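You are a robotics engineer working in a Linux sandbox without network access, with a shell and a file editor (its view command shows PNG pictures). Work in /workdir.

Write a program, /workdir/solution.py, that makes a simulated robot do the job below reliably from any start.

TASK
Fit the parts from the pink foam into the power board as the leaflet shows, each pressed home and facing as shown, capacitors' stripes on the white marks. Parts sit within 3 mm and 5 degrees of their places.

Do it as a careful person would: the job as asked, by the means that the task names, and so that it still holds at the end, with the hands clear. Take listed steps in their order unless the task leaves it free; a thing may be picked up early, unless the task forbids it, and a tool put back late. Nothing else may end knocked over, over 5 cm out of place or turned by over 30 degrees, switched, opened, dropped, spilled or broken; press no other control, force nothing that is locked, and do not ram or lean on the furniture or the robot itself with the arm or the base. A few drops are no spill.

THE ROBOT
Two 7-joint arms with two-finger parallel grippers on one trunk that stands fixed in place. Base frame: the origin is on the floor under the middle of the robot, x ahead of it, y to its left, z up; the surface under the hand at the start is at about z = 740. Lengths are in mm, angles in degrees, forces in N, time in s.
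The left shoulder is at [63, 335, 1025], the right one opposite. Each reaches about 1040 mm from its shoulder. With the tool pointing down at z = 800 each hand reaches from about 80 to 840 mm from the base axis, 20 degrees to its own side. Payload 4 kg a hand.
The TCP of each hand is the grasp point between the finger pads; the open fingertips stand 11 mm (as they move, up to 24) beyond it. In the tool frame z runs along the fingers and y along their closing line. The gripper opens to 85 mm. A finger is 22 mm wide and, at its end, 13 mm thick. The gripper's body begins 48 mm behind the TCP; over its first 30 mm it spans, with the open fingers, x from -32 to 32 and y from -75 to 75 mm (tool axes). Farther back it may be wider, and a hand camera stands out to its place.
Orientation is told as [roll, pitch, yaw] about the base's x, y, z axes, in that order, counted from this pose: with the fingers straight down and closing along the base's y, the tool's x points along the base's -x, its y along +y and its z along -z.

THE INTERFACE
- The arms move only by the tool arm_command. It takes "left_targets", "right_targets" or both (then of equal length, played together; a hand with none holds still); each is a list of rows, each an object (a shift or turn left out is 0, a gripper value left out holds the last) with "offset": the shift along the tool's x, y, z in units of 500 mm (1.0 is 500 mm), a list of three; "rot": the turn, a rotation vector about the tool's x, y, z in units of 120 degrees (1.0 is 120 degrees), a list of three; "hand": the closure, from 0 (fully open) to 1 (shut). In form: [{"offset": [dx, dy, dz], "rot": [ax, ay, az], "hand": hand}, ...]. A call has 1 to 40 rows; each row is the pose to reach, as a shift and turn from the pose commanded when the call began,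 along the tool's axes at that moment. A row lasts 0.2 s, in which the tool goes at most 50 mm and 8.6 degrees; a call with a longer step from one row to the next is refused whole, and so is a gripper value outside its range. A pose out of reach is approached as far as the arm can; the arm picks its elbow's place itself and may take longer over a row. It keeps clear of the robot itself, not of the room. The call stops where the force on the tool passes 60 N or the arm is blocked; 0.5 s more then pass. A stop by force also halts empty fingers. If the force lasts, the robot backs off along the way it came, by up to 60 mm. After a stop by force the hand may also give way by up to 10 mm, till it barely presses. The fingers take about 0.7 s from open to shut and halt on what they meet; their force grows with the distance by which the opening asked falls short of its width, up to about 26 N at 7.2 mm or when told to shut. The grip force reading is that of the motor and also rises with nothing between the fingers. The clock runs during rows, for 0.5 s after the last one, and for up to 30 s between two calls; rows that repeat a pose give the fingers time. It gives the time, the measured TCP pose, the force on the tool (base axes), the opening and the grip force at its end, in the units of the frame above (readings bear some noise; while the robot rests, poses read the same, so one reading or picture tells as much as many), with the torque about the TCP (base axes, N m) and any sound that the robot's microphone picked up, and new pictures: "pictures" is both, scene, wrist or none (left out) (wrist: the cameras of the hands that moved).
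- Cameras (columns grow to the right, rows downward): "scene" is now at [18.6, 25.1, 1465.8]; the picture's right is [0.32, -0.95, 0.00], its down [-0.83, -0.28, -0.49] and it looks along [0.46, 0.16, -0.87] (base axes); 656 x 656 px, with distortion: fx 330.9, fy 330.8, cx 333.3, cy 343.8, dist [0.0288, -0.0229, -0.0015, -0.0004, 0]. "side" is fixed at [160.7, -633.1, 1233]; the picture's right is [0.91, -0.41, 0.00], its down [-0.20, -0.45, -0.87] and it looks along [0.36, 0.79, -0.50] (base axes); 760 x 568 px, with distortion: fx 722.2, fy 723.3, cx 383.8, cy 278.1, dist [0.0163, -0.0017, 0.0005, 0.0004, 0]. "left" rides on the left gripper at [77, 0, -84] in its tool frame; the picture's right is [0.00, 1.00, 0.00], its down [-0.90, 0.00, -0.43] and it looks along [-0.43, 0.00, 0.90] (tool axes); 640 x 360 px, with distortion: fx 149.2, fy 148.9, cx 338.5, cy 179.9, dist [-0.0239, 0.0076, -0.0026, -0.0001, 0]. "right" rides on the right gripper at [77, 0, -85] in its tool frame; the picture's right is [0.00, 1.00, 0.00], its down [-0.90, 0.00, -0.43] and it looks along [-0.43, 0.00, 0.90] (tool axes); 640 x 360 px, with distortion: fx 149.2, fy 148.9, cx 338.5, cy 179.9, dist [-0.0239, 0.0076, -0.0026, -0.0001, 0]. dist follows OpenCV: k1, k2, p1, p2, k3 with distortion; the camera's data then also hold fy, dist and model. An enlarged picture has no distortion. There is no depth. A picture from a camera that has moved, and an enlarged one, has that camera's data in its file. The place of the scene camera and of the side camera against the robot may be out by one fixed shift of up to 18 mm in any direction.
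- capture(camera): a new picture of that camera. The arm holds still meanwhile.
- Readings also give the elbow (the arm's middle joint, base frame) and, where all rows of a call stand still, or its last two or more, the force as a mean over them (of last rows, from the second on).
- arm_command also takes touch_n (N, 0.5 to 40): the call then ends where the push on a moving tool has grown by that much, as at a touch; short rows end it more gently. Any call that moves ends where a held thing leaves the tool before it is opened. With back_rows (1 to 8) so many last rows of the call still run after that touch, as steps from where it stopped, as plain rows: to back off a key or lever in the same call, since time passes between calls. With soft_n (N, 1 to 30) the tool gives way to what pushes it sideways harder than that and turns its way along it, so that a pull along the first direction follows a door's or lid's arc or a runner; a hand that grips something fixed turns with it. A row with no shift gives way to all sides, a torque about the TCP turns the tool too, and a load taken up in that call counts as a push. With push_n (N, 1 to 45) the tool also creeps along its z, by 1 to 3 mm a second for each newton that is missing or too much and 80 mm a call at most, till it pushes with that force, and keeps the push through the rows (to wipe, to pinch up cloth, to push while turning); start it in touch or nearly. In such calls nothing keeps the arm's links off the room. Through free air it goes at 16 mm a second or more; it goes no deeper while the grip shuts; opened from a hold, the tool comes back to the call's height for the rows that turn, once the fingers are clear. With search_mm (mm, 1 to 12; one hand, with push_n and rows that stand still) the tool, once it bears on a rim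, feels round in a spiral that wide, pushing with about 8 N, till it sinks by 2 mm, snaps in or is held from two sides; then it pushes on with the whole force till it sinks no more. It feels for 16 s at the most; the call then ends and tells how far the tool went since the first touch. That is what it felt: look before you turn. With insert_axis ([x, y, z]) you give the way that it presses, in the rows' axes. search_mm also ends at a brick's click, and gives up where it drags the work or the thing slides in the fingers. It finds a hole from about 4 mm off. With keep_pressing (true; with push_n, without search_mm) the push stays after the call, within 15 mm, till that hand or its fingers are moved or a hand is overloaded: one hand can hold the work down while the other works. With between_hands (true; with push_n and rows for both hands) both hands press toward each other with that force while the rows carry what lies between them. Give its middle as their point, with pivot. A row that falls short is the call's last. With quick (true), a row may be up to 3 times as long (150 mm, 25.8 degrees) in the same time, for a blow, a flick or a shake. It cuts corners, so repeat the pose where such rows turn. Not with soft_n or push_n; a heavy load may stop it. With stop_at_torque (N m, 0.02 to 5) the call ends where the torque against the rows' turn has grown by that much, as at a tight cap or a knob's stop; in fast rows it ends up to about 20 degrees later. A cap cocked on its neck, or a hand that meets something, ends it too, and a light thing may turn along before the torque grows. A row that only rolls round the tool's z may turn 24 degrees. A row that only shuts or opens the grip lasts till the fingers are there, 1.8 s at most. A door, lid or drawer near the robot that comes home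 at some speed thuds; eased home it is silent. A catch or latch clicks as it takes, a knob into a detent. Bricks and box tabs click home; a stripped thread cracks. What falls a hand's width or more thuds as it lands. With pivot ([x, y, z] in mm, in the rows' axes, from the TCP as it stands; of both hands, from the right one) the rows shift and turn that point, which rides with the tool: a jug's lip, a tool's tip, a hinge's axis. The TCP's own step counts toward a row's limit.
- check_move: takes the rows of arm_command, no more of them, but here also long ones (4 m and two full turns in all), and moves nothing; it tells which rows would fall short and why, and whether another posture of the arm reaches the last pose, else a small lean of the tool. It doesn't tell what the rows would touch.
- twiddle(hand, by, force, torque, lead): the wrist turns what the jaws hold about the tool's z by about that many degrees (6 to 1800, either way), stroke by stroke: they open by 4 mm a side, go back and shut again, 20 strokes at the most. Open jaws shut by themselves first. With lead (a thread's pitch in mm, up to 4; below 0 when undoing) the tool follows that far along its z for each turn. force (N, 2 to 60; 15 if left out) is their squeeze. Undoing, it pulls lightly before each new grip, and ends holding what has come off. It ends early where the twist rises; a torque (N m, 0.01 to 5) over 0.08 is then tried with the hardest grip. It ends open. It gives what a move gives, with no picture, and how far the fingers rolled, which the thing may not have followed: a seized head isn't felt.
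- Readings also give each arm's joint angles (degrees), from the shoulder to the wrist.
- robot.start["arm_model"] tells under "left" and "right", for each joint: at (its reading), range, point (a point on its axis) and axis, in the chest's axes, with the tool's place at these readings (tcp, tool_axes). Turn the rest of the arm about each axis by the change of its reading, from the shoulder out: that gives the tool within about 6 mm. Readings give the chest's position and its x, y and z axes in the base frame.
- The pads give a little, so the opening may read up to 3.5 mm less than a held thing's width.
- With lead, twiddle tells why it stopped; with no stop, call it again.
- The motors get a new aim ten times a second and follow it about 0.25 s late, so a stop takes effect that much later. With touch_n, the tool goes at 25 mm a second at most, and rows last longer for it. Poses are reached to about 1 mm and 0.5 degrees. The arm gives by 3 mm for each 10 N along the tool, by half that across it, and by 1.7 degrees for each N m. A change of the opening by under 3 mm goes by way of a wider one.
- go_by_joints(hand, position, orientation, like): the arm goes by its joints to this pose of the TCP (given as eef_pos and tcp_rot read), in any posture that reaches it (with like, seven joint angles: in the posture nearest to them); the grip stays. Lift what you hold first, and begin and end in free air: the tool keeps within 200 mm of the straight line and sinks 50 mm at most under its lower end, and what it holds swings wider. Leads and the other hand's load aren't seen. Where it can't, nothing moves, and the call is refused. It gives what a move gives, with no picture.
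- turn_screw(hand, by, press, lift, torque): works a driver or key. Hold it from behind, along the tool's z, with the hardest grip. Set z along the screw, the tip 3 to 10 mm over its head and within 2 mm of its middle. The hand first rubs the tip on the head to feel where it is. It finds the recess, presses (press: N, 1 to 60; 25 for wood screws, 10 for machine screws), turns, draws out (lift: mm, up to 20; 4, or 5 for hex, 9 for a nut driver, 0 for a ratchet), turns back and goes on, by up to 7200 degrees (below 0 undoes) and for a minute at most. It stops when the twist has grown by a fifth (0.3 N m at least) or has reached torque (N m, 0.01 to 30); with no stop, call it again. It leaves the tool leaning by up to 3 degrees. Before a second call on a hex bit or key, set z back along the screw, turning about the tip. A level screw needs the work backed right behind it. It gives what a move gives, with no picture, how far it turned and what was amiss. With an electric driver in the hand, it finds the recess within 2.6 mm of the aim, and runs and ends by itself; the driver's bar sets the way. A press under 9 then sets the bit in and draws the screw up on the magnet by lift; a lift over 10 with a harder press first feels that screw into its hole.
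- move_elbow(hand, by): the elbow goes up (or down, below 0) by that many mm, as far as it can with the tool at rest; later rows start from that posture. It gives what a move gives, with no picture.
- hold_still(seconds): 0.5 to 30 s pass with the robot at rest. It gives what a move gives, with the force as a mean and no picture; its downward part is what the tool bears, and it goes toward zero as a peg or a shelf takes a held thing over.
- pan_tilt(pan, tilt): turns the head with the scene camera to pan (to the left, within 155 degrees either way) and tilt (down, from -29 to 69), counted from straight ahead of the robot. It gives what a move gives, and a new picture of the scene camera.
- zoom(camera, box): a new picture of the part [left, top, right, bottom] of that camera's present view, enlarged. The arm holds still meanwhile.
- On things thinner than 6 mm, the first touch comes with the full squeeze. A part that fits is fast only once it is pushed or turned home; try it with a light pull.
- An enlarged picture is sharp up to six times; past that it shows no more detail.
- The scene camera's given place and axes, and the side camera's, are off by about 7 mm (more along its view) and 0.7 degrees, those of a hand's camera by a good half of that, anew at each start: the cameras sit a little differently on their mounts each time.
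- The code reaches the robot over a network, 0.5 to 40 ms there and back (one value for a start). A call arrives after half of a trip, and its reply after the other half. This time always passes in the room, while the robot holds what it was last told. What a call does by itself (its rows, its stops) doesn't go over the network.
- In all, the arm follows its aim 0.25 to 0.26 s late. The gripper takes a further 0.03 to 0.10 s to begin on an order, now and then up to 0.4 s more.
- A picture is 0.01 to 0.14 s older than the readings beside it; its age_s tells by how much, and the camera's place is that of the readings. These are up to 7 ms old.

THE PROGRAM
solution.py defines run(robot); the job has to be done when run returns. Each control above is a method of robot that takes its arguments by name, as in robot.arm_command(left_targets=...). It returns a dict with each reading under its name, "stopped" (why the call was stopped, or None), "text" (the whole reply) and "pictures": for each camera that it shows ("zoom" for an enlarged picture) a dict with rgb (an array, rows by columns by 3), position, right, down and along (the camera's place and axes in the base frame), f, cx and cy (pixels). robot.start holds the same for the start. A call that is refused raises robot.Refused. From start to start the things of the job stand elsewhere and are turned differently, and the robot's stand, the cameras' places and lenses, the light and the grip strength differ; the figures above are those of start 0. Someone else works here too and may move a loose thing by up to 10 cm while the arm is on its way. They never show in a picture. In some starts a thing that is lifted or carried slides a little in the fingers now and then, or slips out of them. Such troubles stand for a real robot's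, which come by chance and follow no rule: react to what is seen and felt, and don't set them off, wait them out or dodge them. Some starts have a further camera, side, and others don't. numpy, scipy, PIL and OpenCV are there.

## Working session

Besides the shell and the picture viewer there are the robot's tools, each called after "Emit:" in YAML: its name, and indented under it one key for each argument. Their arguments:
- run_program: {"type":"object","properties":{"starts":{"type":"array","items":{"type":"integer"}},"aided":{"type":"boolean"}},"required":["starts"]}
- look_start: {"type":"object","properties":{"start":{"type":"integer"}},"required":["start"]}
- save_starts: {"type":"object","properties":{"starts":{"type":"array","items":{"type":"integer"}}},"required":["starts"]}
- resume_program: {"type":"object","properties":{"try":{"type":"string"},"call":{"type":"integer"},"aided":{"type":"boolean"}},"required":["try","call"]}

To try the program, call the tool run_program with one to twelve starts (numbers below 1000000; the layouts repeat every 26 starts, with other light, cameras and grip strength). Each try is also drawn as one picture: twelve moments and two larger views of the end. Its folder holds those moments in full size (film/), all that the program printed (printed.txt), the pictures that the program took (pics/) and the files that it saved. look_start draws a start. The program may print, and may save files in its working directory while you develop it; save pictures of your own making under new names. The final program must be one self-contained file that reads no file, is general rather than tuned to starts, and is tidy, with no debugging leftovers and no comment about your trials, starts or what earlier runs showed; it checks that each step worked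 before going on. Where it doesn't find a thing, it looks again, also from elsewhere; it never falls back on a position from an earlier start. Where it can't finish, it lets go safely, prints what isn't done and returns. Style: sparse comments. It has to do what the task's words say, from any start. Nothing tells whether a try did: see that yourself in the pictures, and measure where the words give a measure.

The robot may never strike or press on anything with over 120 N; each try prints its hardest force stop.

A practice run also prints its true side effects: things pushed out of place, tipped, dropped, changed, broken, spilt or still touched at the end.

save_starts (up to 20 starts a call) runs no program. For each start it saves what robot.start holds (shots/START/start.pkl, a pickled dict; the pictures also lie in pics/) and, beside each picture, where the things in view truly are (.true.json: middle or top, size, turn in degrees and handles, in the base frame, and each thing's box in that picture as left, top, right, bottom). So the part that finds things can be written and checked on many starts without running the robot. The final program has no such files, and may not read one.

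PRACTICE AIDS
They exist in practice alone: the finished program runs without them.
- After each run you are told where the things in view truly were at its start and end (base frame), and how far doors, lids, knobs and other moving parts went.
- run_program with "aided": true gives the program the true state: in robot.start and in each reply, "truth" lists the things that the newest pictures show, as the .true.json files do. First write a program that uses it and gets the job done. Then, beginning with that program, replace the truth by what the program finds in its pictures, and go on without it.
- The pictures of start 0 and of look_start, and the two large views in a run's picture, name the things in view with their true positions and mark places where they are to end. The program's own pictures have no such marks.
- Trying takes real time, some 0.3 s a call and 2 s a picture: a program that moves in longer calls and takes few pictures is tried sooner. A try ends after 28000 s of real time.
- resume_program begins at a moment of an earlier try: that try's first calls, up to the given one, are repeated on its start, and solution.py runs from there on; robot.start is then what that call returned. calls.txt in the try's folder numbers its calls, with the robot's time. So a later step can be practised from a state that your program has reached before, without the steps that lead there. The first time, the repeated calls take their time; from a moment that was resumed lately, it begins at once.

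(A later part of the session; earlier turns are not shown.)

```bash
cd /workdir; ls; wc -l src/*.py; cat solution.py | head -30; ls dev; ls runs | tail -20; df -h /workdir | tail -1
```

```text
dev
mont.py
pics
runs
shots
solution.py
src
start0
tr.py
tr2.py
   100 src/a_geom.py
   192 src/b_view.py
   183 src/b_z_models.py
   335 src/c_fit.py
   301 src/c_world.py
   297 src/d_arm.py
   154 src/e_grasp.py
   588 src/f_job.py
  2150 total
import sys; sys.path.insert(0,'/workdir/dev')
from x1 import *
def run(robot):
    job,part=harness.resumed(robot,'017_start21',83); L,R=job.arms; L.tip=np.array([0,0,38.])
    helper(job,part,L,R,9); probe(job,L,R,part,'pressed')
    pull(job,L,R,5,5); probe(job,L,R,part,'')
    pull(job,L,R,9,6); probe(job,L,R,part,'')
    pull(job,L,R,6,4,(Z,3)); probe(job,L,R,part,'')
    pull(job,L,R,6,4,(X,3)); probe(job,L,R,part,'')
__pycache__
ba.py
base.py
data.py
data2.py
ed.py
exp_survey.py
f
fake.py
fits.py
fk
harness.py
kin0.py
lg
load.py
off.py
old_d_arm.py
r42
replay.py
sheet.py
spy.py
story.py
sv
t1.py
t10.py
t11.py
t12.py
t2.py
t20.py
t21.py
t22.py
t23.py
t24.py
t3.py
t30.py
t31.py
t32.py
t33.py
t34.py
t35.py
t36.py
t37.py
t38.py
t39.py
t4.py
t40.py
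t41.py
t42.py
t43.py
t44.py
t45.py
t46.py
t5.py
t50.py
t51.py
t52.py
t53.py
t54.py
t55.py
t56.py
t57.py
t6.py
t60.py
t61.py
t62.py
t63.py
t7.py
t8.py
t9.py
t_cal.py
x1.py
016_start21
016_start22
016_start24
016_start9
017_start13
017_start15
017_start16
017_start21
017_start24
017_start3
017_start4
017_start5
017_start6
017_start7
017_start8
017_start9
018_start24
019_start24
020_start21
021_start21
/dev/vda        252G  2.1G   80G   3% /
```

```bash
cd /workdir; cat src/f_job.py
```

```text
# ---------------------------------------------------------------- the job

SURVEY = {'right': [(40, -250), (-140, -250), (-140, -20), (40, -20)], 'left': [(40, 200), (-140, 200), (-40, 450)]}
CALIBRATION = [(0, 0, 230, 0), (0, -25, 190, 90), (60, 22, 220, -50), (120, 0, 230, 0), (180, 20, 220, -50),
               (90, -25, 190, 90)]
INSPECTION = [(60, 75, 75), (60, -75, 75), (0, 0, 70)]


class Job(Body):
    def __init__(self, robot):
        super().__init__(robot)
        self.doubted, self.troubles = set(), 0

    def ranked(self, options):
        """Options by their cost. After troubles they are shuffled a little, so that a failure is not repeated."""
        options = sorted(options, key=lambda option: option[0])
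        ranks = np.arange(len(options)) + 2 * self.troubles * RANDOM.random(len(options))
        return [options[k][1:] for k in np.argsort(ranks)]

    # Finding things

    def find_foam(self, picture):
        for pan, tilt in ((0, 60), (25, 55), (-25, 55), (0, 40), (0, 68)):
            foam = picture and find_face([View(picture, Lens())], pinkish, self.bench.table + FOAM_RISE)
            if foam:
                return foam
            for arm in self.arms:
                self.park(arm)
            picture = self.robot.pan_tilt(pan=pan, tilt=tilt)['pictures']['scene']
        raise Trouble('the pink foam was not found')

    def vantage(self, arm, eye, yaw=0, pitch=0):
        """Brings a camera to a place, or as near as the arm gets."""
        pose = upright(np.zeros(3), yaw, pitch)
        inward, skyline = unit((arm.chain.shoulder - eye) * [1, 1, 0]), self.bench.skyline()
        for pull, more in itertools.product(range(0, 300, 30), (0, 15, -15)):
            goal = Pose(R=turn(Z, more) @ pose.R)
            goal.p = eye + pull * inward - goal.R @ arm.mount.p
            if self.bench.headroom(goal(self.outline(arm)), skyline) > 0:
                rows, _ = self.path(arm, goal)
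                if rows:
                    self.play(arm, rows, 85)
                    return True
        return False

    def circle(self, arm, centre, stands):
        self.park(self.other(arm))
        views = [self.look(arm, centre, 2.6) for yaw, pitch, height, back in stands
                 if self.vantage(arm, centre + height * Z - back * turn(Z, arm.sign * yaw) @ X, arm.sign * yaw, pitch)]
        if not views:
            raise Trouble(f'the {arm.side} camera found no place to look from')
        return views

    def overview(self, shift):
        views = []
        for arm in (self.right, self.left):
            self.park(self.other(arm))
            for place in SURVEY[arm.side]:
                if self.vantage(arm, self.bench.foam.p + (*place, 300 - FOAM_RISE) + shift):
                    views.append(self.look_wide(arm))
        return views

    def prepare(self, first):
        """Finds the foam and the board, calibrates the cameras on their holes and finds the parts."""
        bench = self.bench
        bench.foam, bench.foam_size = self.find_foam(first and self.robot.start['pictures']['scene'])
        views = self.overview(np.zeros(3) if first else RANDOM.uniform((-60, -60, 0), (40, 150, 40)))
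        board = find_face(views, orange, bench.table + BOARD_RISE)
        if not board:
            raise Trouble('the board was not found')
        bench.set_board(board[0])
        close = {}
        for arm, face, ground in ((self.left, bench.board, printed_board), (self.right, bench.foam, pinkish)):
            close[arm] = self.circle(arm, face.p, CALIBRATION)
            face.p[2] = calibrate(close[arm] + [view for view in views if view.lens is arm.lens], face.p, ground)
        bench.table = (bench.foam.p[2] - FOAM_RISE + bench.board.p[2] - BOARD_RISE) / 2
        bench.place_board(close[self.left], 180)
        self.take_stock(views)

    def take_stock(self, views):
        bench = self.bench
        bench.foam, bench.foam_size = find_face(views, pinkish, bench.foam.p[2]) or (bench.foam, bench.foam_size)
        bench.set_board(bench.board)
        survey = Survey(bench, views)
        survey.find_parts()
        survey.map_obstacles()

    def search_again(self):
        """Looks over the whole bench anew, from somewhat elsewhere."""
        bench, views = self.bench, self.overview(RANDOM.uniform((-40, -60, -50), (20, 60, 0)))
        seen, size = find_face(views, orange, bench.board.p[2]) or (bench.board, BOARD_SIZE)
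        twist = wrap(2 * heading(bench.board.R.T @ seen.R[:, np.argmax(size)])) / 2
        moved = np.allclose(sorted(size), sorted(BOARD_SIZE), atol=12) and \
            (abs(twist) > 2 or np.linalg.norm(seen.p - bench.board.p) > 4)
        if moved:
            bench.board = Pose(seen.p, turn(Z, twist) @ bench.board.R)
        self.take_stock(views)
        if moved:
            bench.place_board(self.circle(self.left, bench.board.p, CALIBRATION[::2]), 6)

    def inspect(self, part, preferred):
        """Looks at a loose part from near by, and improves its pose and those of its neighbours."""
        spot, skyline, points = part.middle, self.bench.skyline(), hand_points(60)
        for arm, tilt, yaw in self.ranked((abs(tilt) + abs(yaw) / 20 + 25 * (arm is not preferred), arm, tilt, yaw)
                                          for arm in self.arms for tilt in (0, 20, -20, 35) for yaw in range(-180, 180, 30)):
            R = turn(unit(np.cross(spot - arm.chain.shoulder, Z)), tilt) @ turn(Z, yaw) @ levelled(arm.aim).R
            poses = [Pose(spot - R @ offset, R) for offset in INSPECTION]
            lacks = [max(-self.bench.headroom(pose(points), skyline), 0) for pose in poses]
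            poses = [pose.moved(lack * Z) for pose, lack in zip(poses, lacks)]
            if max(lacks) < 45 and all(arm.reaches(pose, 225) for pose in poses):
                rows, q = self.path(arm, poses[0], points=points)
                if rows and arm.route(poses[1:], poses[0], q)[0]:
                    break
        else:
            self.forget(part, 'is out of reach')
        self.park(self.other(arm))
        views = []
        for pose in poses:
            self.travel(arm, pose, 60)
            views.append(self.look(arm, spot))
        self.raise_elbow(arm)
        self.recognise(part, views)

    def forget(self, part, why):
        self.bench.phantoms.append((part.kind, part.middle))
        self.bench.loose.remove(part)
        raise Lost(f'the {part.kind.name} {why}')

    def recognise(self, part, views):
        bench, kind = self.bench, part.kind
        for other in bench.loose:
            if other is not part and np.linalg.norm(other.middle - part.middle) < kind.radius + other.kind.radius + 25:
                sights = bench.sights(other.kind, views, other.middle, without=other)
                if len(sights) > 1:
                    pose, score = refine(other.kind, sights, other.pose)
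                    other.pose = pose if score > 0.15 else other.pose
        centre, best = part.middle, (0,)
        for spot in [centre] + [centre + turn(Z, a) @ (14 * X) for a in range(0, 360, 60)]:
            sights = bench.sights(kind, views, spot, without=part)
            if sights and best[0] < 0.25:
                guesses = [refine(kind, sights, pose) for pose in (part.pose, bench.search(kind, sights, spot))]
                pose, score, _ = settle(kind, sights, max(guesses, key=lambda guess: guess[1])[0])
                if score > best[0] and not any(Part(kind, pose).overlaps(o) for o in bench.parts if o is not part and o.kind is kind):
                    best = score, pose
        if best[0] < 0.15:
            self.forget(part, 'is not where it was seen')
        part.score, part.pose = best[0], bench.unsunk(kind, best[1])

    # Planning

    def takers(self, index):
        """The arms that can seat a part in a slot, with how awkward that is."""
        spot = self.bench.slot(index).p
        return {arm: arm.strain(spot) + (arm is self.right) / 2 for arm in self.arms
                if arm.reaches(upright(spot + 30 * Z, 0)) and arm.reaches(upright(spot + 90 * Z, 0))}

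    def plan(self, part, index=None):
        """The best grasp that an arm can make, or None. Without a slot, the part is only to be moved."""
        takers = {} if index is None else self.takers(index)
        hands = {'fit': takers, 'give': {self.other(arm): cost for arm, cost in takers.items()},
                 'move': {arm: arm.strain(part.middle) / 10 for arm in self.arms}}
        crowds = {arm: 4 * self.bench.plugged(part) * (arm.sign * (self.bench.foam.p - part.middle)[1] > 50) for arm in self.arms}
        options = [(cost + more + crowds[arm] + 0.2 * self.troubles * RANDOM.random(), role, arm, R)
                   for R in orientations(part) for role, cost in roles(part, R)
                   for arm, more in hands[role].items() if arm.reaches(Pose(part.middle, R).along(-HOVER * Z))]
        obstacles, relief, best = self.bench.obstacles(part), self.bench.relief(part), None
        for cost, role, arm, R in sorted(options, key=lambda option: option[0]):
            if best and cost >= best.cost:
                break
            poor, *place = place_fingers(part, R, role, obstacles)
            if place and self.bench.headroom(place[0](hand_points(place[2], np.s_[9:])), relief) > 8:
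                cost += poor + 2.5 * sum(gap < 8 and twist < 20 for gap, twist in map(place[0].gap, part.failed))
                grasp = Grasp(arm, role, part, *place, cost)
                if (not best or cost < best.cost) and self.feasible(grasp, index):
                    best = grasp
        return best

    def feasible(self, grasp, index):
        arm = grasp.arm
        rows, q = self.path(arm, grasp.hover, points=hand_points(max(grasp.opening, arm.width)))
        if rows and arm.route([grasp.pose, grasp.pose.moved((HOVER - 10) * Z)], grasp.hover, q)[0]:
            return grasp.role != 'fit' or bool(self.seat_poses(arm, index, grasp.hold, grasp.opening, grasp.hover, q))
        return False

    def seat_poses(self, arm, index, hold, opening, start=None, q=None):
        """The poses of a hand that seat its part, the best first. An upright hand has room over any slot."""
        bench, found = self.bench, []
        for spin in (0,) if SLOTS[index][0].faces else (0, 180):
            goal = bench.slot(index) @ Pose(R=turn(Z, spin)) @ hold.inv()
            points = goal(hand_points(opening, step=4))
            if bench.headroom(points, bench.relief(unknown=angle(goal.R[:, 2], -Z) > 12)) > 0:
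                rows, end = self.path(arm, goal.moved(HOVER * Z), start, q)
                if rows and arm.route([goal], rows[-1], end)[0]:
                    cramped = bench.headroom(points, bench.relief()) < 0
                    found.append((len(rows) + max(abs(end[6]) - 150, 0) * 3 + 30 * cramped, goal))
        return [goal for _, goal in sorted(found, key=lambda item: item[0])]

    def first_reached(self, arm, options):
        """Of some poses with their costs, the cheapest that an arm can come down to."""
        other = self.other(arm)
        for goal, in self.ranked(options):
            if arm.reaches(goal) and arm.reaches(goal.along(-HOVER * Z)):
                rows, q = self.path(arm, goal.moved(HOVER * Z), beside=other.aim)
                if rows and arm.route([goal], rows[-1], q)[0] and \
                        cdist(arm.chain.links(q), other.chain.links(other.q)).min() > 120:
                    return goal
        return None

    def stations(self):
        """Turns of the two hands' common frame over the foam, with the place where they meet."""
        places = itertools.product((15, 0, 30, -15), (-15, -70, 40))
        return self.ranked((k, turn(Y, lean), self.bench.foam.p + shift * X) for k, (lean, shift) in enumerate(places))

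    def clearance(self, centre, clouds):
        """How far a meeting of the hands must be raised."""
        return max(-self.bench.headroom(np.vstack(clouds), self.bench.skyline()), self.bench.table + 70 - centre[2]) + 5

    # Handling

    def pick(self, grasp):
        arm, part, bench = grasp.arm, grasp.part, self.bench
        self.park(self.other(arm))
        self.travel(arm, grasp.hover, grasp.opening)
        sights = bench.sights(part.kind, [self.look(arm, part.middle)], part.middle, without=part)
        if not sights or refine(part.kind, sights, part.pose, (0.7, 0.7, 0.7, 2, 2, 2), bands=(1.4, 0.8))[1] < 0.3 * part.score:
            part.failed.append(grasp.pose)
            raise Trouble(f'the {part.kind.name} has moved')
        goal = grasp.pose
        part.failed.append(goal)
        depth = fingertip(grasp.width) - grasp.hold(part.kind.skin)[:, 2].min()
        self.line(arm, goal.along(-(depth + 5) * Z))
        self.trim(arm, goal.along(-(depth + 5) * Z), 0.7)
        if self.creep(arm, goal) > 2.5:
            raise Trouble(f'a finger met something beside the {part.kind.name}')
        if arm.aim is arm.pose:
            self.line(arm, arm.aim.along(-0.7 * Z))
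        else:
            self.trim(arm, goal, 0.7)
        hold = arm.pose.inv() @ part.pose
        self.grip(arm, 0)
        if abs(arm.width - grasp.width + 0.5) > 2.5:
            self.grip(arm, grasp.opening)
            raise Trouble(f'the fingers did not close on the {part.kind.name} as planned')
        bench.loose.remove(part)
        arm.load, arm.hold, helper = part, seated(part.kind, hold, arm.width), self.other(arm)
        way_back = bench.plugged(part) and self.hold_foam(helper, part.middle)
        self.line(arm, arm.aim.moved(12 * Z), step=4 if way_back else 6)
        self.line(arm, arm.aim.moved((HOVER - 22) * Z))
        if way_back:
            self.line(helper, way_back[0])
            self.play(helper, way_back)

    def hold_foam(self, arm, spot):
        """Presses the foam down with shut fingers, against a pull at a spot. Gives the hand's way back, or None."""
        bench, picker, options = self.bench, self.other(arm).aim, []
        half, pull = bench.foam_size / 2, bench.foam.inv()(spot)[:2]
        points, relief = hand_points(0), cv2.dilate(bench.relief(), disc(4))
        for shares in itertools.product(np.linspace(-1, 1, 7), repeat=2):
            place = (half - 22) * shares
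            lever = max(*(half - pull) / (half - place), *(half + pull) / (half + place))
            for (side, tilt), yaw in itertools.product(((0, 40), (45, 35), (-45, 35), (0, 15)), (0, 90, -90)):
                R = turn(Z, 90 * arm.sign + side) @ turn(Y, tilt) @ upright(spot, yaw).R
                goal = Pose(bench.foam((*place, 0)), R).along(-fingertip(0) * Z)
                goal = goal.moved((bench.foam.p[2] - goal(points)[:, 2].min()) * Z)
                if lever < 5 and arm.reaches(goal) and bench.headroom(goal(points), relief) > -0.5 and \
                        min(hand_gap(goal(points) + rise * Z, picker) for rise in (-35, 0, HOVER)) > 15:
                    options.append((lever + abs(side) / 50 + abs(yaw) / 300, goal))
        self.grip(arm, 0)
< truncated lines 271-289 >
...f) * Z)
            drop = goal(hold(part.kind.skin))[:, 2].min() - spot[2]
            options.append((cost / 4 + drop + abs(pitch - level) / 4 + abs(yaw) / 90, goal))
        goal = self.first_reached(arm, options)
        if goal is None:
            raise Trouble(f'there is no place to put the {part.kind.name} down')
        self.travel(arm, goal.moved(HOVER * Z))
        self.line(arm, goal.moved(8 * Z))
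        self.creep(arm, goal.moved(-4 * Z), 3)
        self.line(arm, arm.aim.moved(0.6 * Z))
        part.pose, part.failed, arm.load = arm.pose @ hold, [], None
        bench.loose.append(part)
        self.line(arm, arm.aim, arm.width + 4)
        self.grip(arm, arm.width + 10)
        self.line(arm, arm.aim.along(-HOVER * Z))

    def drag(self, part):
        """Draws a part that no grasp can take into the open."""
        options = [(cost + 10 * sum(gap < 8 and twist < 20 for gap, twist in map(start.gap, part.failed)), start)
                   for cost, start in drags(self.bench, part)]
        for arm in sorted(self.arms, key=lambda arm: arm.strain(part.middle)):
            self.park(self.other(arm))
            start = self.first_reached(arm, options)
            if start:
                break
        else:
            raise Trouble(f'the {part.kind.name} can be neither gripped nor drawn')
        part.failed.append(start)
        self.travel(arm, start.moved(HOVER * Z), 0)
        self.line(arm, start.moved(8 * Z))
        self.trim(arm, start.moved(8 * Z), 0.7)
        self.creep(arm, start.moved(-3 * Z), 2.5)
        self.line(arm, arm.aim.along(STROKE * Y), step=3, push_n=3)
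        part.pose = part.pose.moved(0.7 * STROKE * start.R[:, 1])
        self.line(arm, arm.aim.moved(HOVER * Z))

    def measure(self, arm):
        """Fits the pose of the load in the hand, from both hands' cameras."""
        kind, pose = arm.load.kind, arm.pose @ arm.hold
        centre = pose(kind.middle)
        sights = [Sight(self.look(eye, centre, 5), kind, centre) for eye in self.arms]
        axes = np.c_[np.cross(arm.pose.R[:, 1], pose.R[:, 2]), arm.pose.R[:, 1], pose.R[:, 2]]
        spread, options = np.array([2.5, 0.5, 2.5, 1, 6, 1]), dict(trust=0.03, axes=axes, least_shown=0.4)
        spread[3::2] = (2, 10) if kind.rolls else (1, 1)
        fit = settle(kind, sights, pose, False, spread=spread, **options)
        if fit[1] < 0.2:
            fit = max(fit, settle(kind, sights, pose, True, spread=2 * spread, **options), key=lambda fit: fit[1])
        if fit[1] < 0.1:
            raise Trouble(f'the {kind.name} was not recognised in the hand')
        arm.hold = arm.pose.inv() @ fit[0]

    def meeting(self, giver, index):
        """Poses of both hands for a hand-over, and the side of the taker's camera."""
        taker, kind, hold = self.other(giver), giver.load.kind, giver.hold
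        apart = angle(hold.R[:, 2], -Z)
        for (lean, centre), share in itertools.product(self.stations(), (0.5, 0.35, 0.65)):
            R = lean @ turn(X, taker.sign * share * apart) @ upright(centre, taker.sign * 90).R
            give = Pose(centre - R @ hold(kind.middle), R)
            for side in (1, -1):
                take, width = taking(kind, give @ hold, give.R[:, 1], side)
                rise = self.clearance(centre, [give(self.outline(giver)), take(hand_points(width + 10))]) * Z
                ready = take.moved(rise).along(-HOVER * Z)
                rows, q = self.path(taker, ready, points=hand_points(60), beside=give.moved(rise))
                if rows and taker.chain.room(q) > 12 and self.can_stand(giver, give.moved(rise)) and \
                        self.seat_poses(taker, index, take.inv() @ give @ hold, width + 6, ready, q):
                    return give.moved(rise), ready, side
        raise Trouble(f'there is no way to hand the {kind.name} over')

    def can_stand(self, arm, pose, beside=None):
        rows, q = self.path(arm, pose, beside=beside)
        return bool(rows) and arm.chain.room(q) > 12

    def hand_over(self, giver, index):
        taker, part = self.other(giver), giver.load
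        give, ready, side = self.meeting(giver, index)
        self.travel(giver, give)
        self.travel(taker, ready, 60)
        self.measure(giver)
        pose = giver.pose @ giver.hold
        take, width = taking(part.kind, pose, giver.pose.R[:, 1], side)
        pads = pose.inv()(giver.pose([(x, 0, fingertip(giver.width)) for x in (-PAD, PAD)]))
        free = part.kind.height - pads[:, 2].max()
        if free < 5 or angle(pose.R[:, 2], -giver.pose.R[:, 2]) < 70:
            raise Trouble(f'the {part.kind.name} sits badly in the hand')
        take = take.along(min(free - lip(part.kind) + 0.3, 0) * Z)
        near = take.along(-(lip(part.kind) + 3) * Z)
        self.line(taker, near, width + 10)
        self.trim(taker, near, 0.7)
        if self.creep(taker, take) > 2:
            raise Trouble(f'the taking hand met something beside the {part.kind.name}')
        self.trim(taker, take, 0.5)
        self.grip(taker, 0)
        if abs(taker.width - width + 0.5) > 2.5:
            self.grip(taker, width + 10)
            raise Trouble(f'the taking hand did not close on the {part.kind.name} as planned')
        taker.load, taker.hold, giver.load = part, seated(part.kind, taker.pose.inv() @ pose, taker.width), None
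        self.grip(giver, giver.width + 14)
        self.line(giver, giver.aim.along(-HOVER * Z))
        self.grip(giver, 60)

    def present(self, arm):
        """Shows a hand's load to the other hand's camera."""
        other, kind, hold = self.other(arm), arm.load.kind, arm.hold
        self.park(other)
        for (lean, centre), yaw in itertools.product(self.stations(), (180, 0)):
            R = lean @ turn(X, -45 * arm.sign) @ upright(centre, yaw).R
            show = Pose(centre - R @ hold(kind.middle), R)
            R = lean @ turn(X, 45 * arm.sign) @ upright(centre, 90 * arm.sign).R
            watch = Pose(centre, R).along((8, 0, -45 - kind.radius))
            rise = self.clearance(centre, [show(self.outline(arm)), watch(hand_points(60))]) * Z
            if self.can_stand(arm, show.moved(rise)) and self.can_stand(other, watch.moved(rise), show.moved(rise)):
                self.travel(arm, show.moved(rise))
                return self.travel(other, watch.moved(rise), 60)
        raise Trouble(f'there is no way to show the {kind.name} to the other hand')

    def check_holes(self, index, view):
        """Shifts the board to where its empty holes are seen. Tells whether they were."""
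        bench, spot = self.bench, self.bench.slot(index).p
        holes = bench.board(bench.empty_holes())
        dots = view.on_level(find_dots(view, spot, printed_board), spot[2])
        shift, count = best_shift(holes[np.linalg.norm(holes - spot, axis=1) < 60, :2], dots[:, :2], 3, 0.8)
        if count >= 2:
            bench.set_board(bench.board.moved((*shift, 0)))
        return count >= 2

    def insert(self, arm, index):
        """Sets the load's pins in their holes and pushes. Tells whether the part went in."""
        bench, kind = self.bench, arm.load.kind
        self.line(arm, arm.aim.along(-25 * Z))
        if arm is self.right:
            self.park(self.left)
        goals = self.seat_poses(arm, index, arm.hold, arm.width + 6)
        if not goals:
            self.park(arm)
            goals = self.seat_poses(arm, index, arm.hold, arm.width + 6)
        if not goals:
            raise Trouble(f'there is no way to seat the {kind.name}')
        seat = bench.board.inv() @ goals[0]
        aside = goals[0].moved((HOVER + 5) * Z - (25 + kind.radius / 2) * levelled(goals[0]).R[:, 0])
        self.travel(arm, aside if self.path(arm, aside)[0] else goals[0].moved(HOVER * Z))
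        if not self.check_holes(index, self.look(arm, bench.slot(index).p, 3)) and index not in self.doubted:
            self.doubted.add(index)
            raise Lost(f'the holes for the {kind.name} are not where they were seen')
        goal = bench.board @ seat
        self.travel(arm, goal.moved(HOVER * Z))
        self.line(arm, goal.moved((PIN + 12) * Z))
        if self.creep(arm, goal.moved((PIN + 2.5) * Z)) < 1.5:
            self.trim(arm, goal.moved((PIN + 2.5) * Z), 0.3)
            reply = self.play(arm, [arm.aim] * 3, push_n=15, search_mm=3, insert_axis=(-arm.aim.R[2]).tolist())
            miss = arm.pose.p - goal.p
            if np.linalg.norm(miss[:2]) < 3.5 and miss[2] < (4 if 'snap' in reply['text'] else 1.5):
                return True
        self.line(arm, arm.aim.moved(HOVER * Z), step=10)
        return False

    def press(self, arm, index):
        """Lets go of the part, presses it home and checks how it stands."""
        bench, part = self.bench, arm.load
        kind, slot, arm.load = part.kind, bench.slot(index), None
        part.pose, bench.fitted[index] = slot, part
        self.grip(arm, arm.width + 6)
        self.line(arm, arm.aim.along(-22 * Z))
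        top = Pose(slot((0, 0, kind.height + fingertip(0))), levelled(arm.aim).R)
        self.line(arm, top.moved(9 * Z), 0)
        self.grip(arm, 0)
        self.creep(arm, top.moved(-6 * Z), 12)
        proud = arm.pose.p[2] - top.p[2]
        self.line(arm, top.moved(HOVER * Z), 60)
        if abs(proud + 0.7) > 2 or kind.faces and self.faces_wrong(arm, part):
            bench.loose.append(bench.fitted.pop(index))
            raise Trouble(f'the {kind.name} does not sit as it should')

    def faces_wrong(self, arm, part):
        """Whether two looks agree that a fitted part is turned the wrong way round."""
        views = []
        for shift in (0, -50):
            self.line(arm, arm.aim.along(shift * X))
            views.append(self.look(arm, part.middle, 5))
            sights = self.bench.sights(part.kind, views, part.middle, without=part)
            pose, _, margin = settle(part.kind, sights, part.pose, False, 0.02, (1, 1, 1, 1, 1, 3), part.pose.R)
            if differ(part.kind, pose, part.pose) < 90 or margin < 0.01:
                return False
        part.pose = pose
        return True

    # The order of the work

    def choose(self, index):
        """The part to handle next for a slot: one that is in the way there, else one that belongs there."""
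        bench, kind = self.bench, SLOTS[index][0]
        room = bench.slot(index)(kind.skin[::5])
        parts = [part for part in bench.loose if part.hull.distance(room).min() < 14] or \
            [part for part in bench.loose if part.kind is kind]
        if not parts:
            bench.phantoms = bench.phantoms[1:]
            raise Lost(f'no {kind.name} was found')
        return min(parts, key=lambda part: 0.3 * len(part.failed) - part.score)

    def fetch(self, index):
        """One try at bringing a part, held by its top, before both cameras. Gives the arm that holds it, if any."""
        part, takers = self.choose(index), self.takers(index)
        if not takers:
            raise Lost('the board is out of reach')
        taker = min(takers, key=takers.get)
        self.inspect(part, taker if part.pose.R[2, 2] > 0.8 else self.other(taker))
        grasp = self.plan(part, index if part.kind is SLOTS[index][0] else None) or self.make_room(part)
        if grasp is None:
            return self.drag(part)
        self.pick(grasp)
        if grasp.role == 'move':
            return self.put_down(grasp.arm)
        if grasp.role == 'give':
            self.hand_over(grasp.arm, index)
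            return self.other(grasp.arm)
        self.present(grasp.arm)
        return grasp.arm

    def make_room(self, part):
        """A grasp that takes a neighbour of the part away, or None."""
        gap = lambda other: part.hull.distance(other.pose(other.kind.skin[::5])).min()
        for other in sorted((other for other in self.bench.loose if other is not part and gap(other) < 16), key=gap):
            if len(other.failed) < 2 and self.plan(other):
                self.inspect(other, self.right)
                return self.plan(other)
        return None

    def fit(self, index):
        arm = self.fetch(index)
        for _ in range(3) if arm else ():
            self.measure(arm)
            if self.insert(arm, index):
                self.press(arm, index)
                self.troubles = 0
                return
            self.present(arm)
        if arm:
            raise Trouble(f'the {SLOTS[index][0].name} did not go into its holes')

    def let_go(self):
        """Backs the hands off, and lays down what they hold."""
        skyline, together = self.bench.skyline(), np.linalg.norm(self.left.aim.p - self.right.aim.p) < 130
        for arm in sorted(self.arms, key=lambda arm: arm.load is not None):
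            if not arm.load:
                self.grip(arm, max(arm.opening, arm.width + 6))
            if together or self.bench.headroom(arm.aim(self.outline(arm)), skyline) < 0:
                self.line(arm, arm.aim.along(-HOVER * Z), touch_n=25)
        for arm in self.arms:
            if arm.load:
                self.put_down(arm)

    def finish_step(self, indices):
        """Fits the parts of one step of the leaflet, and clears up after each trouble."""
        troubled = lost = False
        for _ in range(20 + 5 * len(indices)):
            left = [index for index in indices if index not in self.bench.fitted]
            if not left:
                return
            try:
                if troubled:
                    self.let_go()
                if lost:
                    self.search_again()
                troubled = lost = False
                self.fit(left[self.troubles // 4 % len(left)])
            except (Trouble, self.robot.Refused) as trouble:
                print('trying again:', trouble)
                self.troubles, troubled = self.troubles + 1, True
                lost = lost or isinstance(trouble, Lost) or self.troubles % 3 == 0
        raise Trouble('a step of the leaflet could not be finished')

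    def work(self):
        for attempt in range(4):
            try:
                self.prepare(attempt == 0)
                break
            except (Trouble, self.robot.Refused) as trouble:
                print('looking again:', trouble)
        else:
            raise Trouble('the things of the job were not found')
        for indices in ORDER:
            self.finish_step(indices)

    def stand_back(self):
        for action in (self.let_go, lambda: self.park(self.left), lambda: self.park(self.right)):
            try:
                action()
            except (Trouble, self.robot.Refused) as trouble:
                print('while standing back:', trouble)


def run(robot):
    job = Job(robot)
    try:
        job.work()
    except Trouble as trouble:
        print('stopped:', trouble)
    finally:
        job.stand_back()
    missing = [kind.name for index, (kind, _) in enumerate(SLOTS) if index not in job.bench.fitted]
    print('not fitted: ' + ', '.join(missing) if missing else 'all parts are fitted')
```

```bash
cd /workdir; sed -n 266,295p src/f_job.py; cat src/d_arm.py
```

```text
                goal = goal.moved((bench.foam.p[2] - goal(points)[:, 2].min()) * Z)
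                if lever < 5 and arm.reaches(goal) and bench.headroom(goal(points), relief) > -0.5 and \
                        min(hand_gap(goal(points) + rise * Z, picker) for rise in (-35, 0, HOVER)) > 15:
                    options.append((lever + abs(side) / 50 + abs(yaw) / 300, goal))
        self.grip(arm, 0)
        goal = self.first_reached(arm, options)
        if goal is None:
            return None
        way_back = self.travel(arm, goal.moved(HOVER * Z))
        self.line(arm, goal.moved(8 * Z))
        self.creep(arm, goal.moved(-6 * Z), 8)
        return way_back

    def put_down(self, arm):
        """Lays the load on a free spot."""
        bench, part, hold = self.bench, arm.load, arm.hold
        self.park(self.other(arm))
        down, points, relief, options = resting(part.kind, hold), self.outline(arm), bench.relief(), []
        level = np.degrees(np.arctan2(down[0], down[2]))
        for (cost, spot), pitch, yaw in itertools.product(bench.free_spots(arm.chain.shoulder),
                                                          np.linspace(0, np.clip(level, -45, 45), 5), range(-180, 180, 30)):
            R = turn(Z, yaw) @ levelled(arm.aim).R @ turn(Y, -pitch)
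            goal = Pose(spot - R @ hold(part.kind.middle), R)
            goal = goal.moved(-bench.headroom(goal(points), relief) * Z)
            drop = goal(hold(part.kind.skin))[:, 2].min() - spot[2]
            options.append((cost / 4 + drop + abs(pitch - level) / 4 + abs(yaw) / 90, goal))
        goal = self.first_reached(arm, options)
        if goal is None:
            raise Trouble(f'there is no place to put the {part.kind.name} down')
        self.travel(arm, goal.moved(HOVER * Z))


# ---------------------------------------------------------------- arms

HOMES = {'left': (400, 630, 970), 'right': (480, -560, 970)}


class Chain:
    """The kinematics of one arm."""

    def __init__(self, start, side):
        model = start['arm_model'][side]
        chest = Pose(start['chest position'], np.array(start['chest axes']).T)
        self.at = np.array(model['at'])
        self.points = chest(model['point'])
        self.axes = unit(model['axis']) @ chest.R.T
        self.tool = chest @ Pose(model['tcp'], Rotation.from_matrix(np.array(model['tool_axes']).T).as_matrix())
        self.limits = np.array(model['range'])
        self.limits[3] += 6, 3
        self.limits[5, 0] = 8
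        self.limits[6] += 6, -6
        self.shoulder = self.points[1]

    def forward(self, q):
        R, t, points, axes = np.eye(3), np.zeros(3), [], []
        for point, axis, change in zip(self.points, self.axes, q - self.at):
            points.append(R @ point + t)
            axes.append(R @ axis)
            R = R @ turn(axis, change)
            t = points[-1] - R @ point
        return Pose(t, R) @ self.tool, np.array(points), np.array(axes)

    def follow(self, q, goal):
        """The joints after the least motion to the goal, or None."""
        for _ in range(6):
            pose, points, axes = self.forward(q)
            error = np.r_[(goal.p - pose.p) / 300, np.radians(rotvec(goal.R @ pose.R.T))]
            size = np.linalg.norm(error)
            if size < 2e-3:
                return q
            J = np.vstack([np.cross(axes, pose.p - points).T / 300, axes.T])
            step = J.T @ np.linalg.solve(J @ J.T + 1e-4 * np.eye(6), error)
            q = q + np.degrees(step) * min(1, 0.5 / np.abs(step).max())
        return None

    def links(self, q):
        """Points along the arm, from the shoulder to the hand."""
        pose, points, _ = self.forward(q)
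        joints = [*points[1::2], pose.along(-200 * Z).p]
        return np.vstack([np.linspace(a, b, 7) for a, b in zip(joints, joints[1:])])

    def room(self, q):
        """How far the nearest joint is from its end."""
        return min((q - self.limits[:, 0]).min(), (self.limits[:, 1] - q).min())


def between(a, b, extra_turn=0):
    """Row poses from a to b: a straight line, a turn about the vertical and the least tilt."""
    x, y, z, w = Rotation.from_matrix(b.R @ a.R.T).as_quat()
    yaw = wrap(2 * np.degrees(np.arctan2(z, w)))
    tilt = rotvec(turn(Z, -yaw) @ b.R @ a.R.T)
    yaw += extra_turn
    n = max(np.linalg.norm(b.p - a.p) / 45, np.linalg.norm([*tilt[:2], abs(yaw) + abs(tilt[2])]) / 8)
    n = max(int(np.ceil(n)), 1)
    return [Pose(a.p + (b.p - a.p) * t, turn(Z, yaw * t) @ from_rotvec(tilt * t) @ a.R)
            for t in np.arange(1, n + 1) / n]


def lifted(pose, level):
    return pose.moved(max(level - pose.p[2], 0) * Z)


def levelled(pose):
    return Pose(pose.p, align(pose.R[:, 2], -Z) @ pose.R)


def hand_gap(points, pose):
    """How far points are from a hand."""
    boxes, seen = hand_boxes(60), pose.inv()(points)[:, None]
    return np.maximum(boxes[..., 0] - seen, seen - boxes[..., 1]).max(-1).min()


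class Arm:
    def __init__(self, robot, side):
        self.side, self.chain, self.lens = side, Chain(robot.start, side), Lens()
        self.read(robot.start)
        self.aim, self.opening = self.pose, self.width
        self.camera = robot.start['pictures'][side]
        self.mount = self.pose.inv() @ View(self.camera, self.lens).told
        self.sign = 1 if side == 'left' else -1
        self.home = np.array(HOMES[side])
        self.load = self.hold = None

    def read(self, reply):
        R = Rotation.from_euler('xyz', reply[self.side + '_tcp_rot'], degrees=True).as_matrix()
        self.pose = Pose(reply[self.side + '_eef_pos'], R @ TOOL_DOWN)
        self.q = np.array(reply[self.side + '_joint angles'])
        self.width, self.force = reply[self.side + '_width'], np.linalg.norm(reply[self.side + '_ft_force'])

    def reckon(self, goal):
        """The robot's own aim after a move: the goal, but never far from where the hand came to rest."""
        beyond = lambda error, slack: error - unit(error) * min(np.linalg.norm(error), slack)
        return Pose(goal.p + beyond(self.pose.p - goal.p, 1.5), from_rotvec(beyond(rotvec(self.pose.R @ goal.R.T), 0.3)) @ goal.R)

    def stretch(self, pose, mirror=1):
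        """The distance of the wrist from the shoulder, or from the other one."""
        return np.linalg.norm(pose.along(-310 * Z).p - self.chain.shoulder * (1, mirror, 1))

    def reaches(self, pose, gap=165):
        return 250 < self.stretch(pose) < 731 and self.stretch(pose, -1) > gap

    def strain(self, point):
        """How awkward it is to reach straight down to a point."""
        stretch = self.stretch(upright(point + 30 * Z, 0))
        return max(290 - stretch, stretch - 680, 0) / 40

    def route(self, stops, start=None, q=None):
        """Row poses through the stops that keep all joints off their ends, and the last joints."""
        q, start, rows = self.q if q is None else q, start or self.aim, []
        for stop in stops:
            for extra in (0, 360, -360) if self.reaches(stop) and start.gap(stop)[1] > 5 else (0,):
                leg, joints = between(start, stop, extra), q
                for pose in leg:
                    before, joints = joints, self.chain.follow(joints, pose)
                    if joints is None or np.abs(joints - before).max() > 30 or \
                            self.chain.room(joints) < min(4, self.chain.room(q) - 0.5):
                        break
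                else:
                    break
            else:
                return None, None
            rows, q, start = rows + leg + [stop], joints, stop
        return rows, q


class Body:
    """Both arms, and the calls that move them and take their pictures."""

    def __init__(self, robot):
        self.robot, self.bench = robot, Bench()
        self.arms = self.left, self.right = Arm(robot, 'left'), Arm(robot, 'right')

    def note(self, reply):
        for arm in self.arms:
            arm.read(reply)
        return reply

    def play(self, arm, rows, opening=None, **options):
        """Plays row poses. Gives the reply of the last call."""
        if opening is not None:
            arm.opening = min(opening, 85)
        grip = {} if opening is None else {'hand': float(1 - arm.opening / 85)}
        while True:
            steps = list(itertools.takewhile(lambda step: step.gap(Pose())[1] < 165,
                                             (arm.aim.inv() @ pose for pose in rows[:40])))
            targets = [dict(grip, offset=(step.p / 500).tolist(), rot=(rotvec(step.R) / 120).tolist()) for step in steps]
            reply = self.note(self.robot.arm_command(**{arm.side + '_targets': targets}, **options))
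            goal, rows = rows[len(steps) - 1], rows[len(steps):]
            distance, twist = arm.pose.gap(goal)
            hindered = arm.force > 15 or 'out of reach' in reply['text']
            astray = bool(reply['stopped']) or distance > (5 if hindered else 20) or twist > 5
            arm.aim = arm.pose if astray or 'push_n' in options else arm.reckon(goal)
            for holder in self.arms:
                if holder.load and (holder.width < 3 or holder is arm and 'left the tool' in (reply['stopped'] or '')):
                    holder.load = None
                    raise Lost('a part slipped out of the fingers')
            if astray and not options:
                raise Trouble(f"the {arm.side} arm was held up: {reply['stopped']}")
            if astray or not rows:
                return reply

    def line(self, arm, goal, opening=None, step=45, **options):
        """Moves straight to the goal in rows of at most step mm."""
        start, w = arm.aim, rotvec(goal.R @ arm.aim.R.T)
        n = int(np.ceil(max(start.gap(goal)[0] / step, np.linalg.norm(w) / 8, 1)))
        rows = [Pose(start.p + (goal.p - start.p) * t, from_rotvec(w * t) @ start.R) for t in np.arange(1, n + 1) / n]
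        return self.play(arm, rows, opening, **options)

    def creep(self, arm, goal, touch=5):
        """Goes slowly to the goal or to a touch. Gives how far it is short along its way."""
        way = unit(goal.p - arm.aim.p)
        self.line(arm, goal, step=3, touch_n=touch)
        return (goal.p - arm.pose.p) @ way

    def trim(self, arm, goal, tolerance=0.4):
        """Takes out what the friction of the joints leaves over."""
        for _ in range(3):
            error = goal.p - arm.pose.p
            if np.linalg.norm(error) < tolerance or arm.force > 5:
                break
            self.play(arm, [arm.aim.moved(0.8 * error)])
        if np.linalg.norm(goal.p - arm.pose.p) > 3.5:
            raise Trouble(f'the {arm.side} hand did not get to its place')

    def grip(self, arm, opening):
        self.play(arm, [arm.aim], opening)

    def outline(self, arm, opening=None):
        """Points on a hand and its load, in the tool's frame."""
        points = hand_points(max(arm.width, opening or 0))
        return np.vstack([points, arm.hold(arm.load.kind.skin[::15])]) if arm.load else points

    def path(self, arm, goal, start=None, q=None, points=None, beside=None):
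        """Rows to the goal that pass low over everything and clear of a hand beside, and the last joints."""
        if not arm.reaches(goal):
            return None, None
        start, q = start or arm.aim, arm.q if q is None else q
        points, skyline = self.outline(arm) if points is None else points, self.bench.skyline()

        def leg(a, b, joints):
            rows, end = arm.route([b], a, joints)
            if rows is None:
                return None, None
            swept = np.array([pose(np.vstack([np.zeros(3), points])) for pose in [a] + rows])
            swept = np.vstack([swept[:-1] * (1 - t) + swept[1:] * t for t in (0, 1 / 3, 2 / 3)])
            lack = (skyline[self.bench.grid.cells(swept)] - swept[..., 2]).max(1)
            if lack.max() <= 0:
                return rows, end
            level = (swept[:, 0, 2] + lack)[lack > 0].max()
            return arm.route([lifted(a, level), lifted(b, level), b], a, joints)

        def clear(rows):
            gaps = [hand_gap(pose(points), beside) for pose in [start] + rows]
            return min(gaps) > min(gaps[0] - 2, gaps[-1] - 2, 20)

        def drawn_in(pose):
            out = (pose.p - arm.chain.shoulder) * [1, 1, 0]
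            near = levelled(pose).moved(unit(out) * np.clip(np.linalg.norm(out), 400, 560) - out)
            return lifted(near, near.p[2] - self.bench.headroom(near(points), skyline))

        behind = goal.along(-90 * Z)
        for stops in ([goal], [drawn_in(goal), goal], [drawn_in(start), drawn_in(goal), goal],
                      [behind, goal], [drawn_in(start), behind, goal]):
            rows, joints = [], q
            for a, b in zip([start] + stops, stops):
                more, joints = leg(a, b, joints)
                if more is None:
                    break
                rows += more
            else:
                if beside is None or clear(rows):
                    return rows, joints
        return None, None

    def travel(self, arm, goal, opening=None):
        """Goes to the goal over everything. Gives the rows that lead back."""
        other, points = self.other(arm), self.outline(arm, opening)
        rows, _ = self.path(arm, goal, points=points, beside=other.aim)
        if rows is None and not other.load:
            self.park(other)
            rows, _ = self.path(arm, goal, points=points)
        if rows is None:
            raise Trouble(f'the {arm.side} arm found no way')
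        back = rows[::-1] + [arm.aim]
        self.play(arm, rows, opening)
        return back

    def raise_elbow(self, arm):
        _, (_, shoulder, _, elbow, _, wrist, _), _ = arm.chain.forward(arm.q)
        if abs((elbow - shoulder) @ unit(np.cross(wrist - shoulder, Z))) > 60:
            self.note(self.robot.move_elbow(hand=arm.side, by=200))

    def park(self, arm):
        if np.linalg.norm(arm.aim.p - arm.home) < 20:
            return
        swing = heading(arm.home - arm.chain.shoulder) - heading(arm.aim.along(-310 * Z).p - arm.chain.shoulder)
        for more in (0, 45, -45, 90, -90):
            goal = Pose(arm.home, turn(Z, swing + more) @ levelled(arm.aim).R)
            rows, _ = self.path(arm, goal, beside=self.other(arm).aim)
            if rows:
                self.play(arm, rows)
                return self.raise_elbow(arm)
        self.line(arm, Pose(arm.aim.p * [1, 1, 0] + 950 * Z, arm.aim.R), touch_n=20)
        self.note(self.robot.go_by_joints(hand=arm.side, position=arm.home.tolist(), orientation=[0, 0, 180],
                                          like=[-30 * arm.sign, 25, 0, 90, 0, 65, 0]))
        arm.aim = arm.pose

    def other(self, arm):
        return self.right if arm is self.left else self.left

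    def covers(self):
        return [solid.placed(arm.pose) for arm in self.arms for solid in hand_solids(arm.width)]

    def enlarge(self, arm, centre, zoom):
        size = np.array(arm.camera['rgb'].shape[1::-1])
        half = size / zoom / 2
        centre = np.clip(np.array([arm.camera['cx'], arm.camera['cy']]) + arm.camera['f'] * np.array(centre), half, size - half)
        box = np.r_[centre - half, centre + half].astype(int).tolist()
        return self.robot.zoom(camera=arm.side, box=box)['pictures']['zoom']

    def look(self, arm, target, zoom=4):
        seen = (arm.pose @ arm.mount).inv()(target)
        return View(self.enlarge(arm, seen[:2] / seen[2], zoom), arm.lens, self.covers())

    def look_wide(self, arm):
        tiles = [self.enlarge(arm, (u, v), 3.2) for v in (-0.75, -0.05) for u in (-0.63, 0.63)]
        return View(stitch(tiles), arm.lens, self.covers())
```

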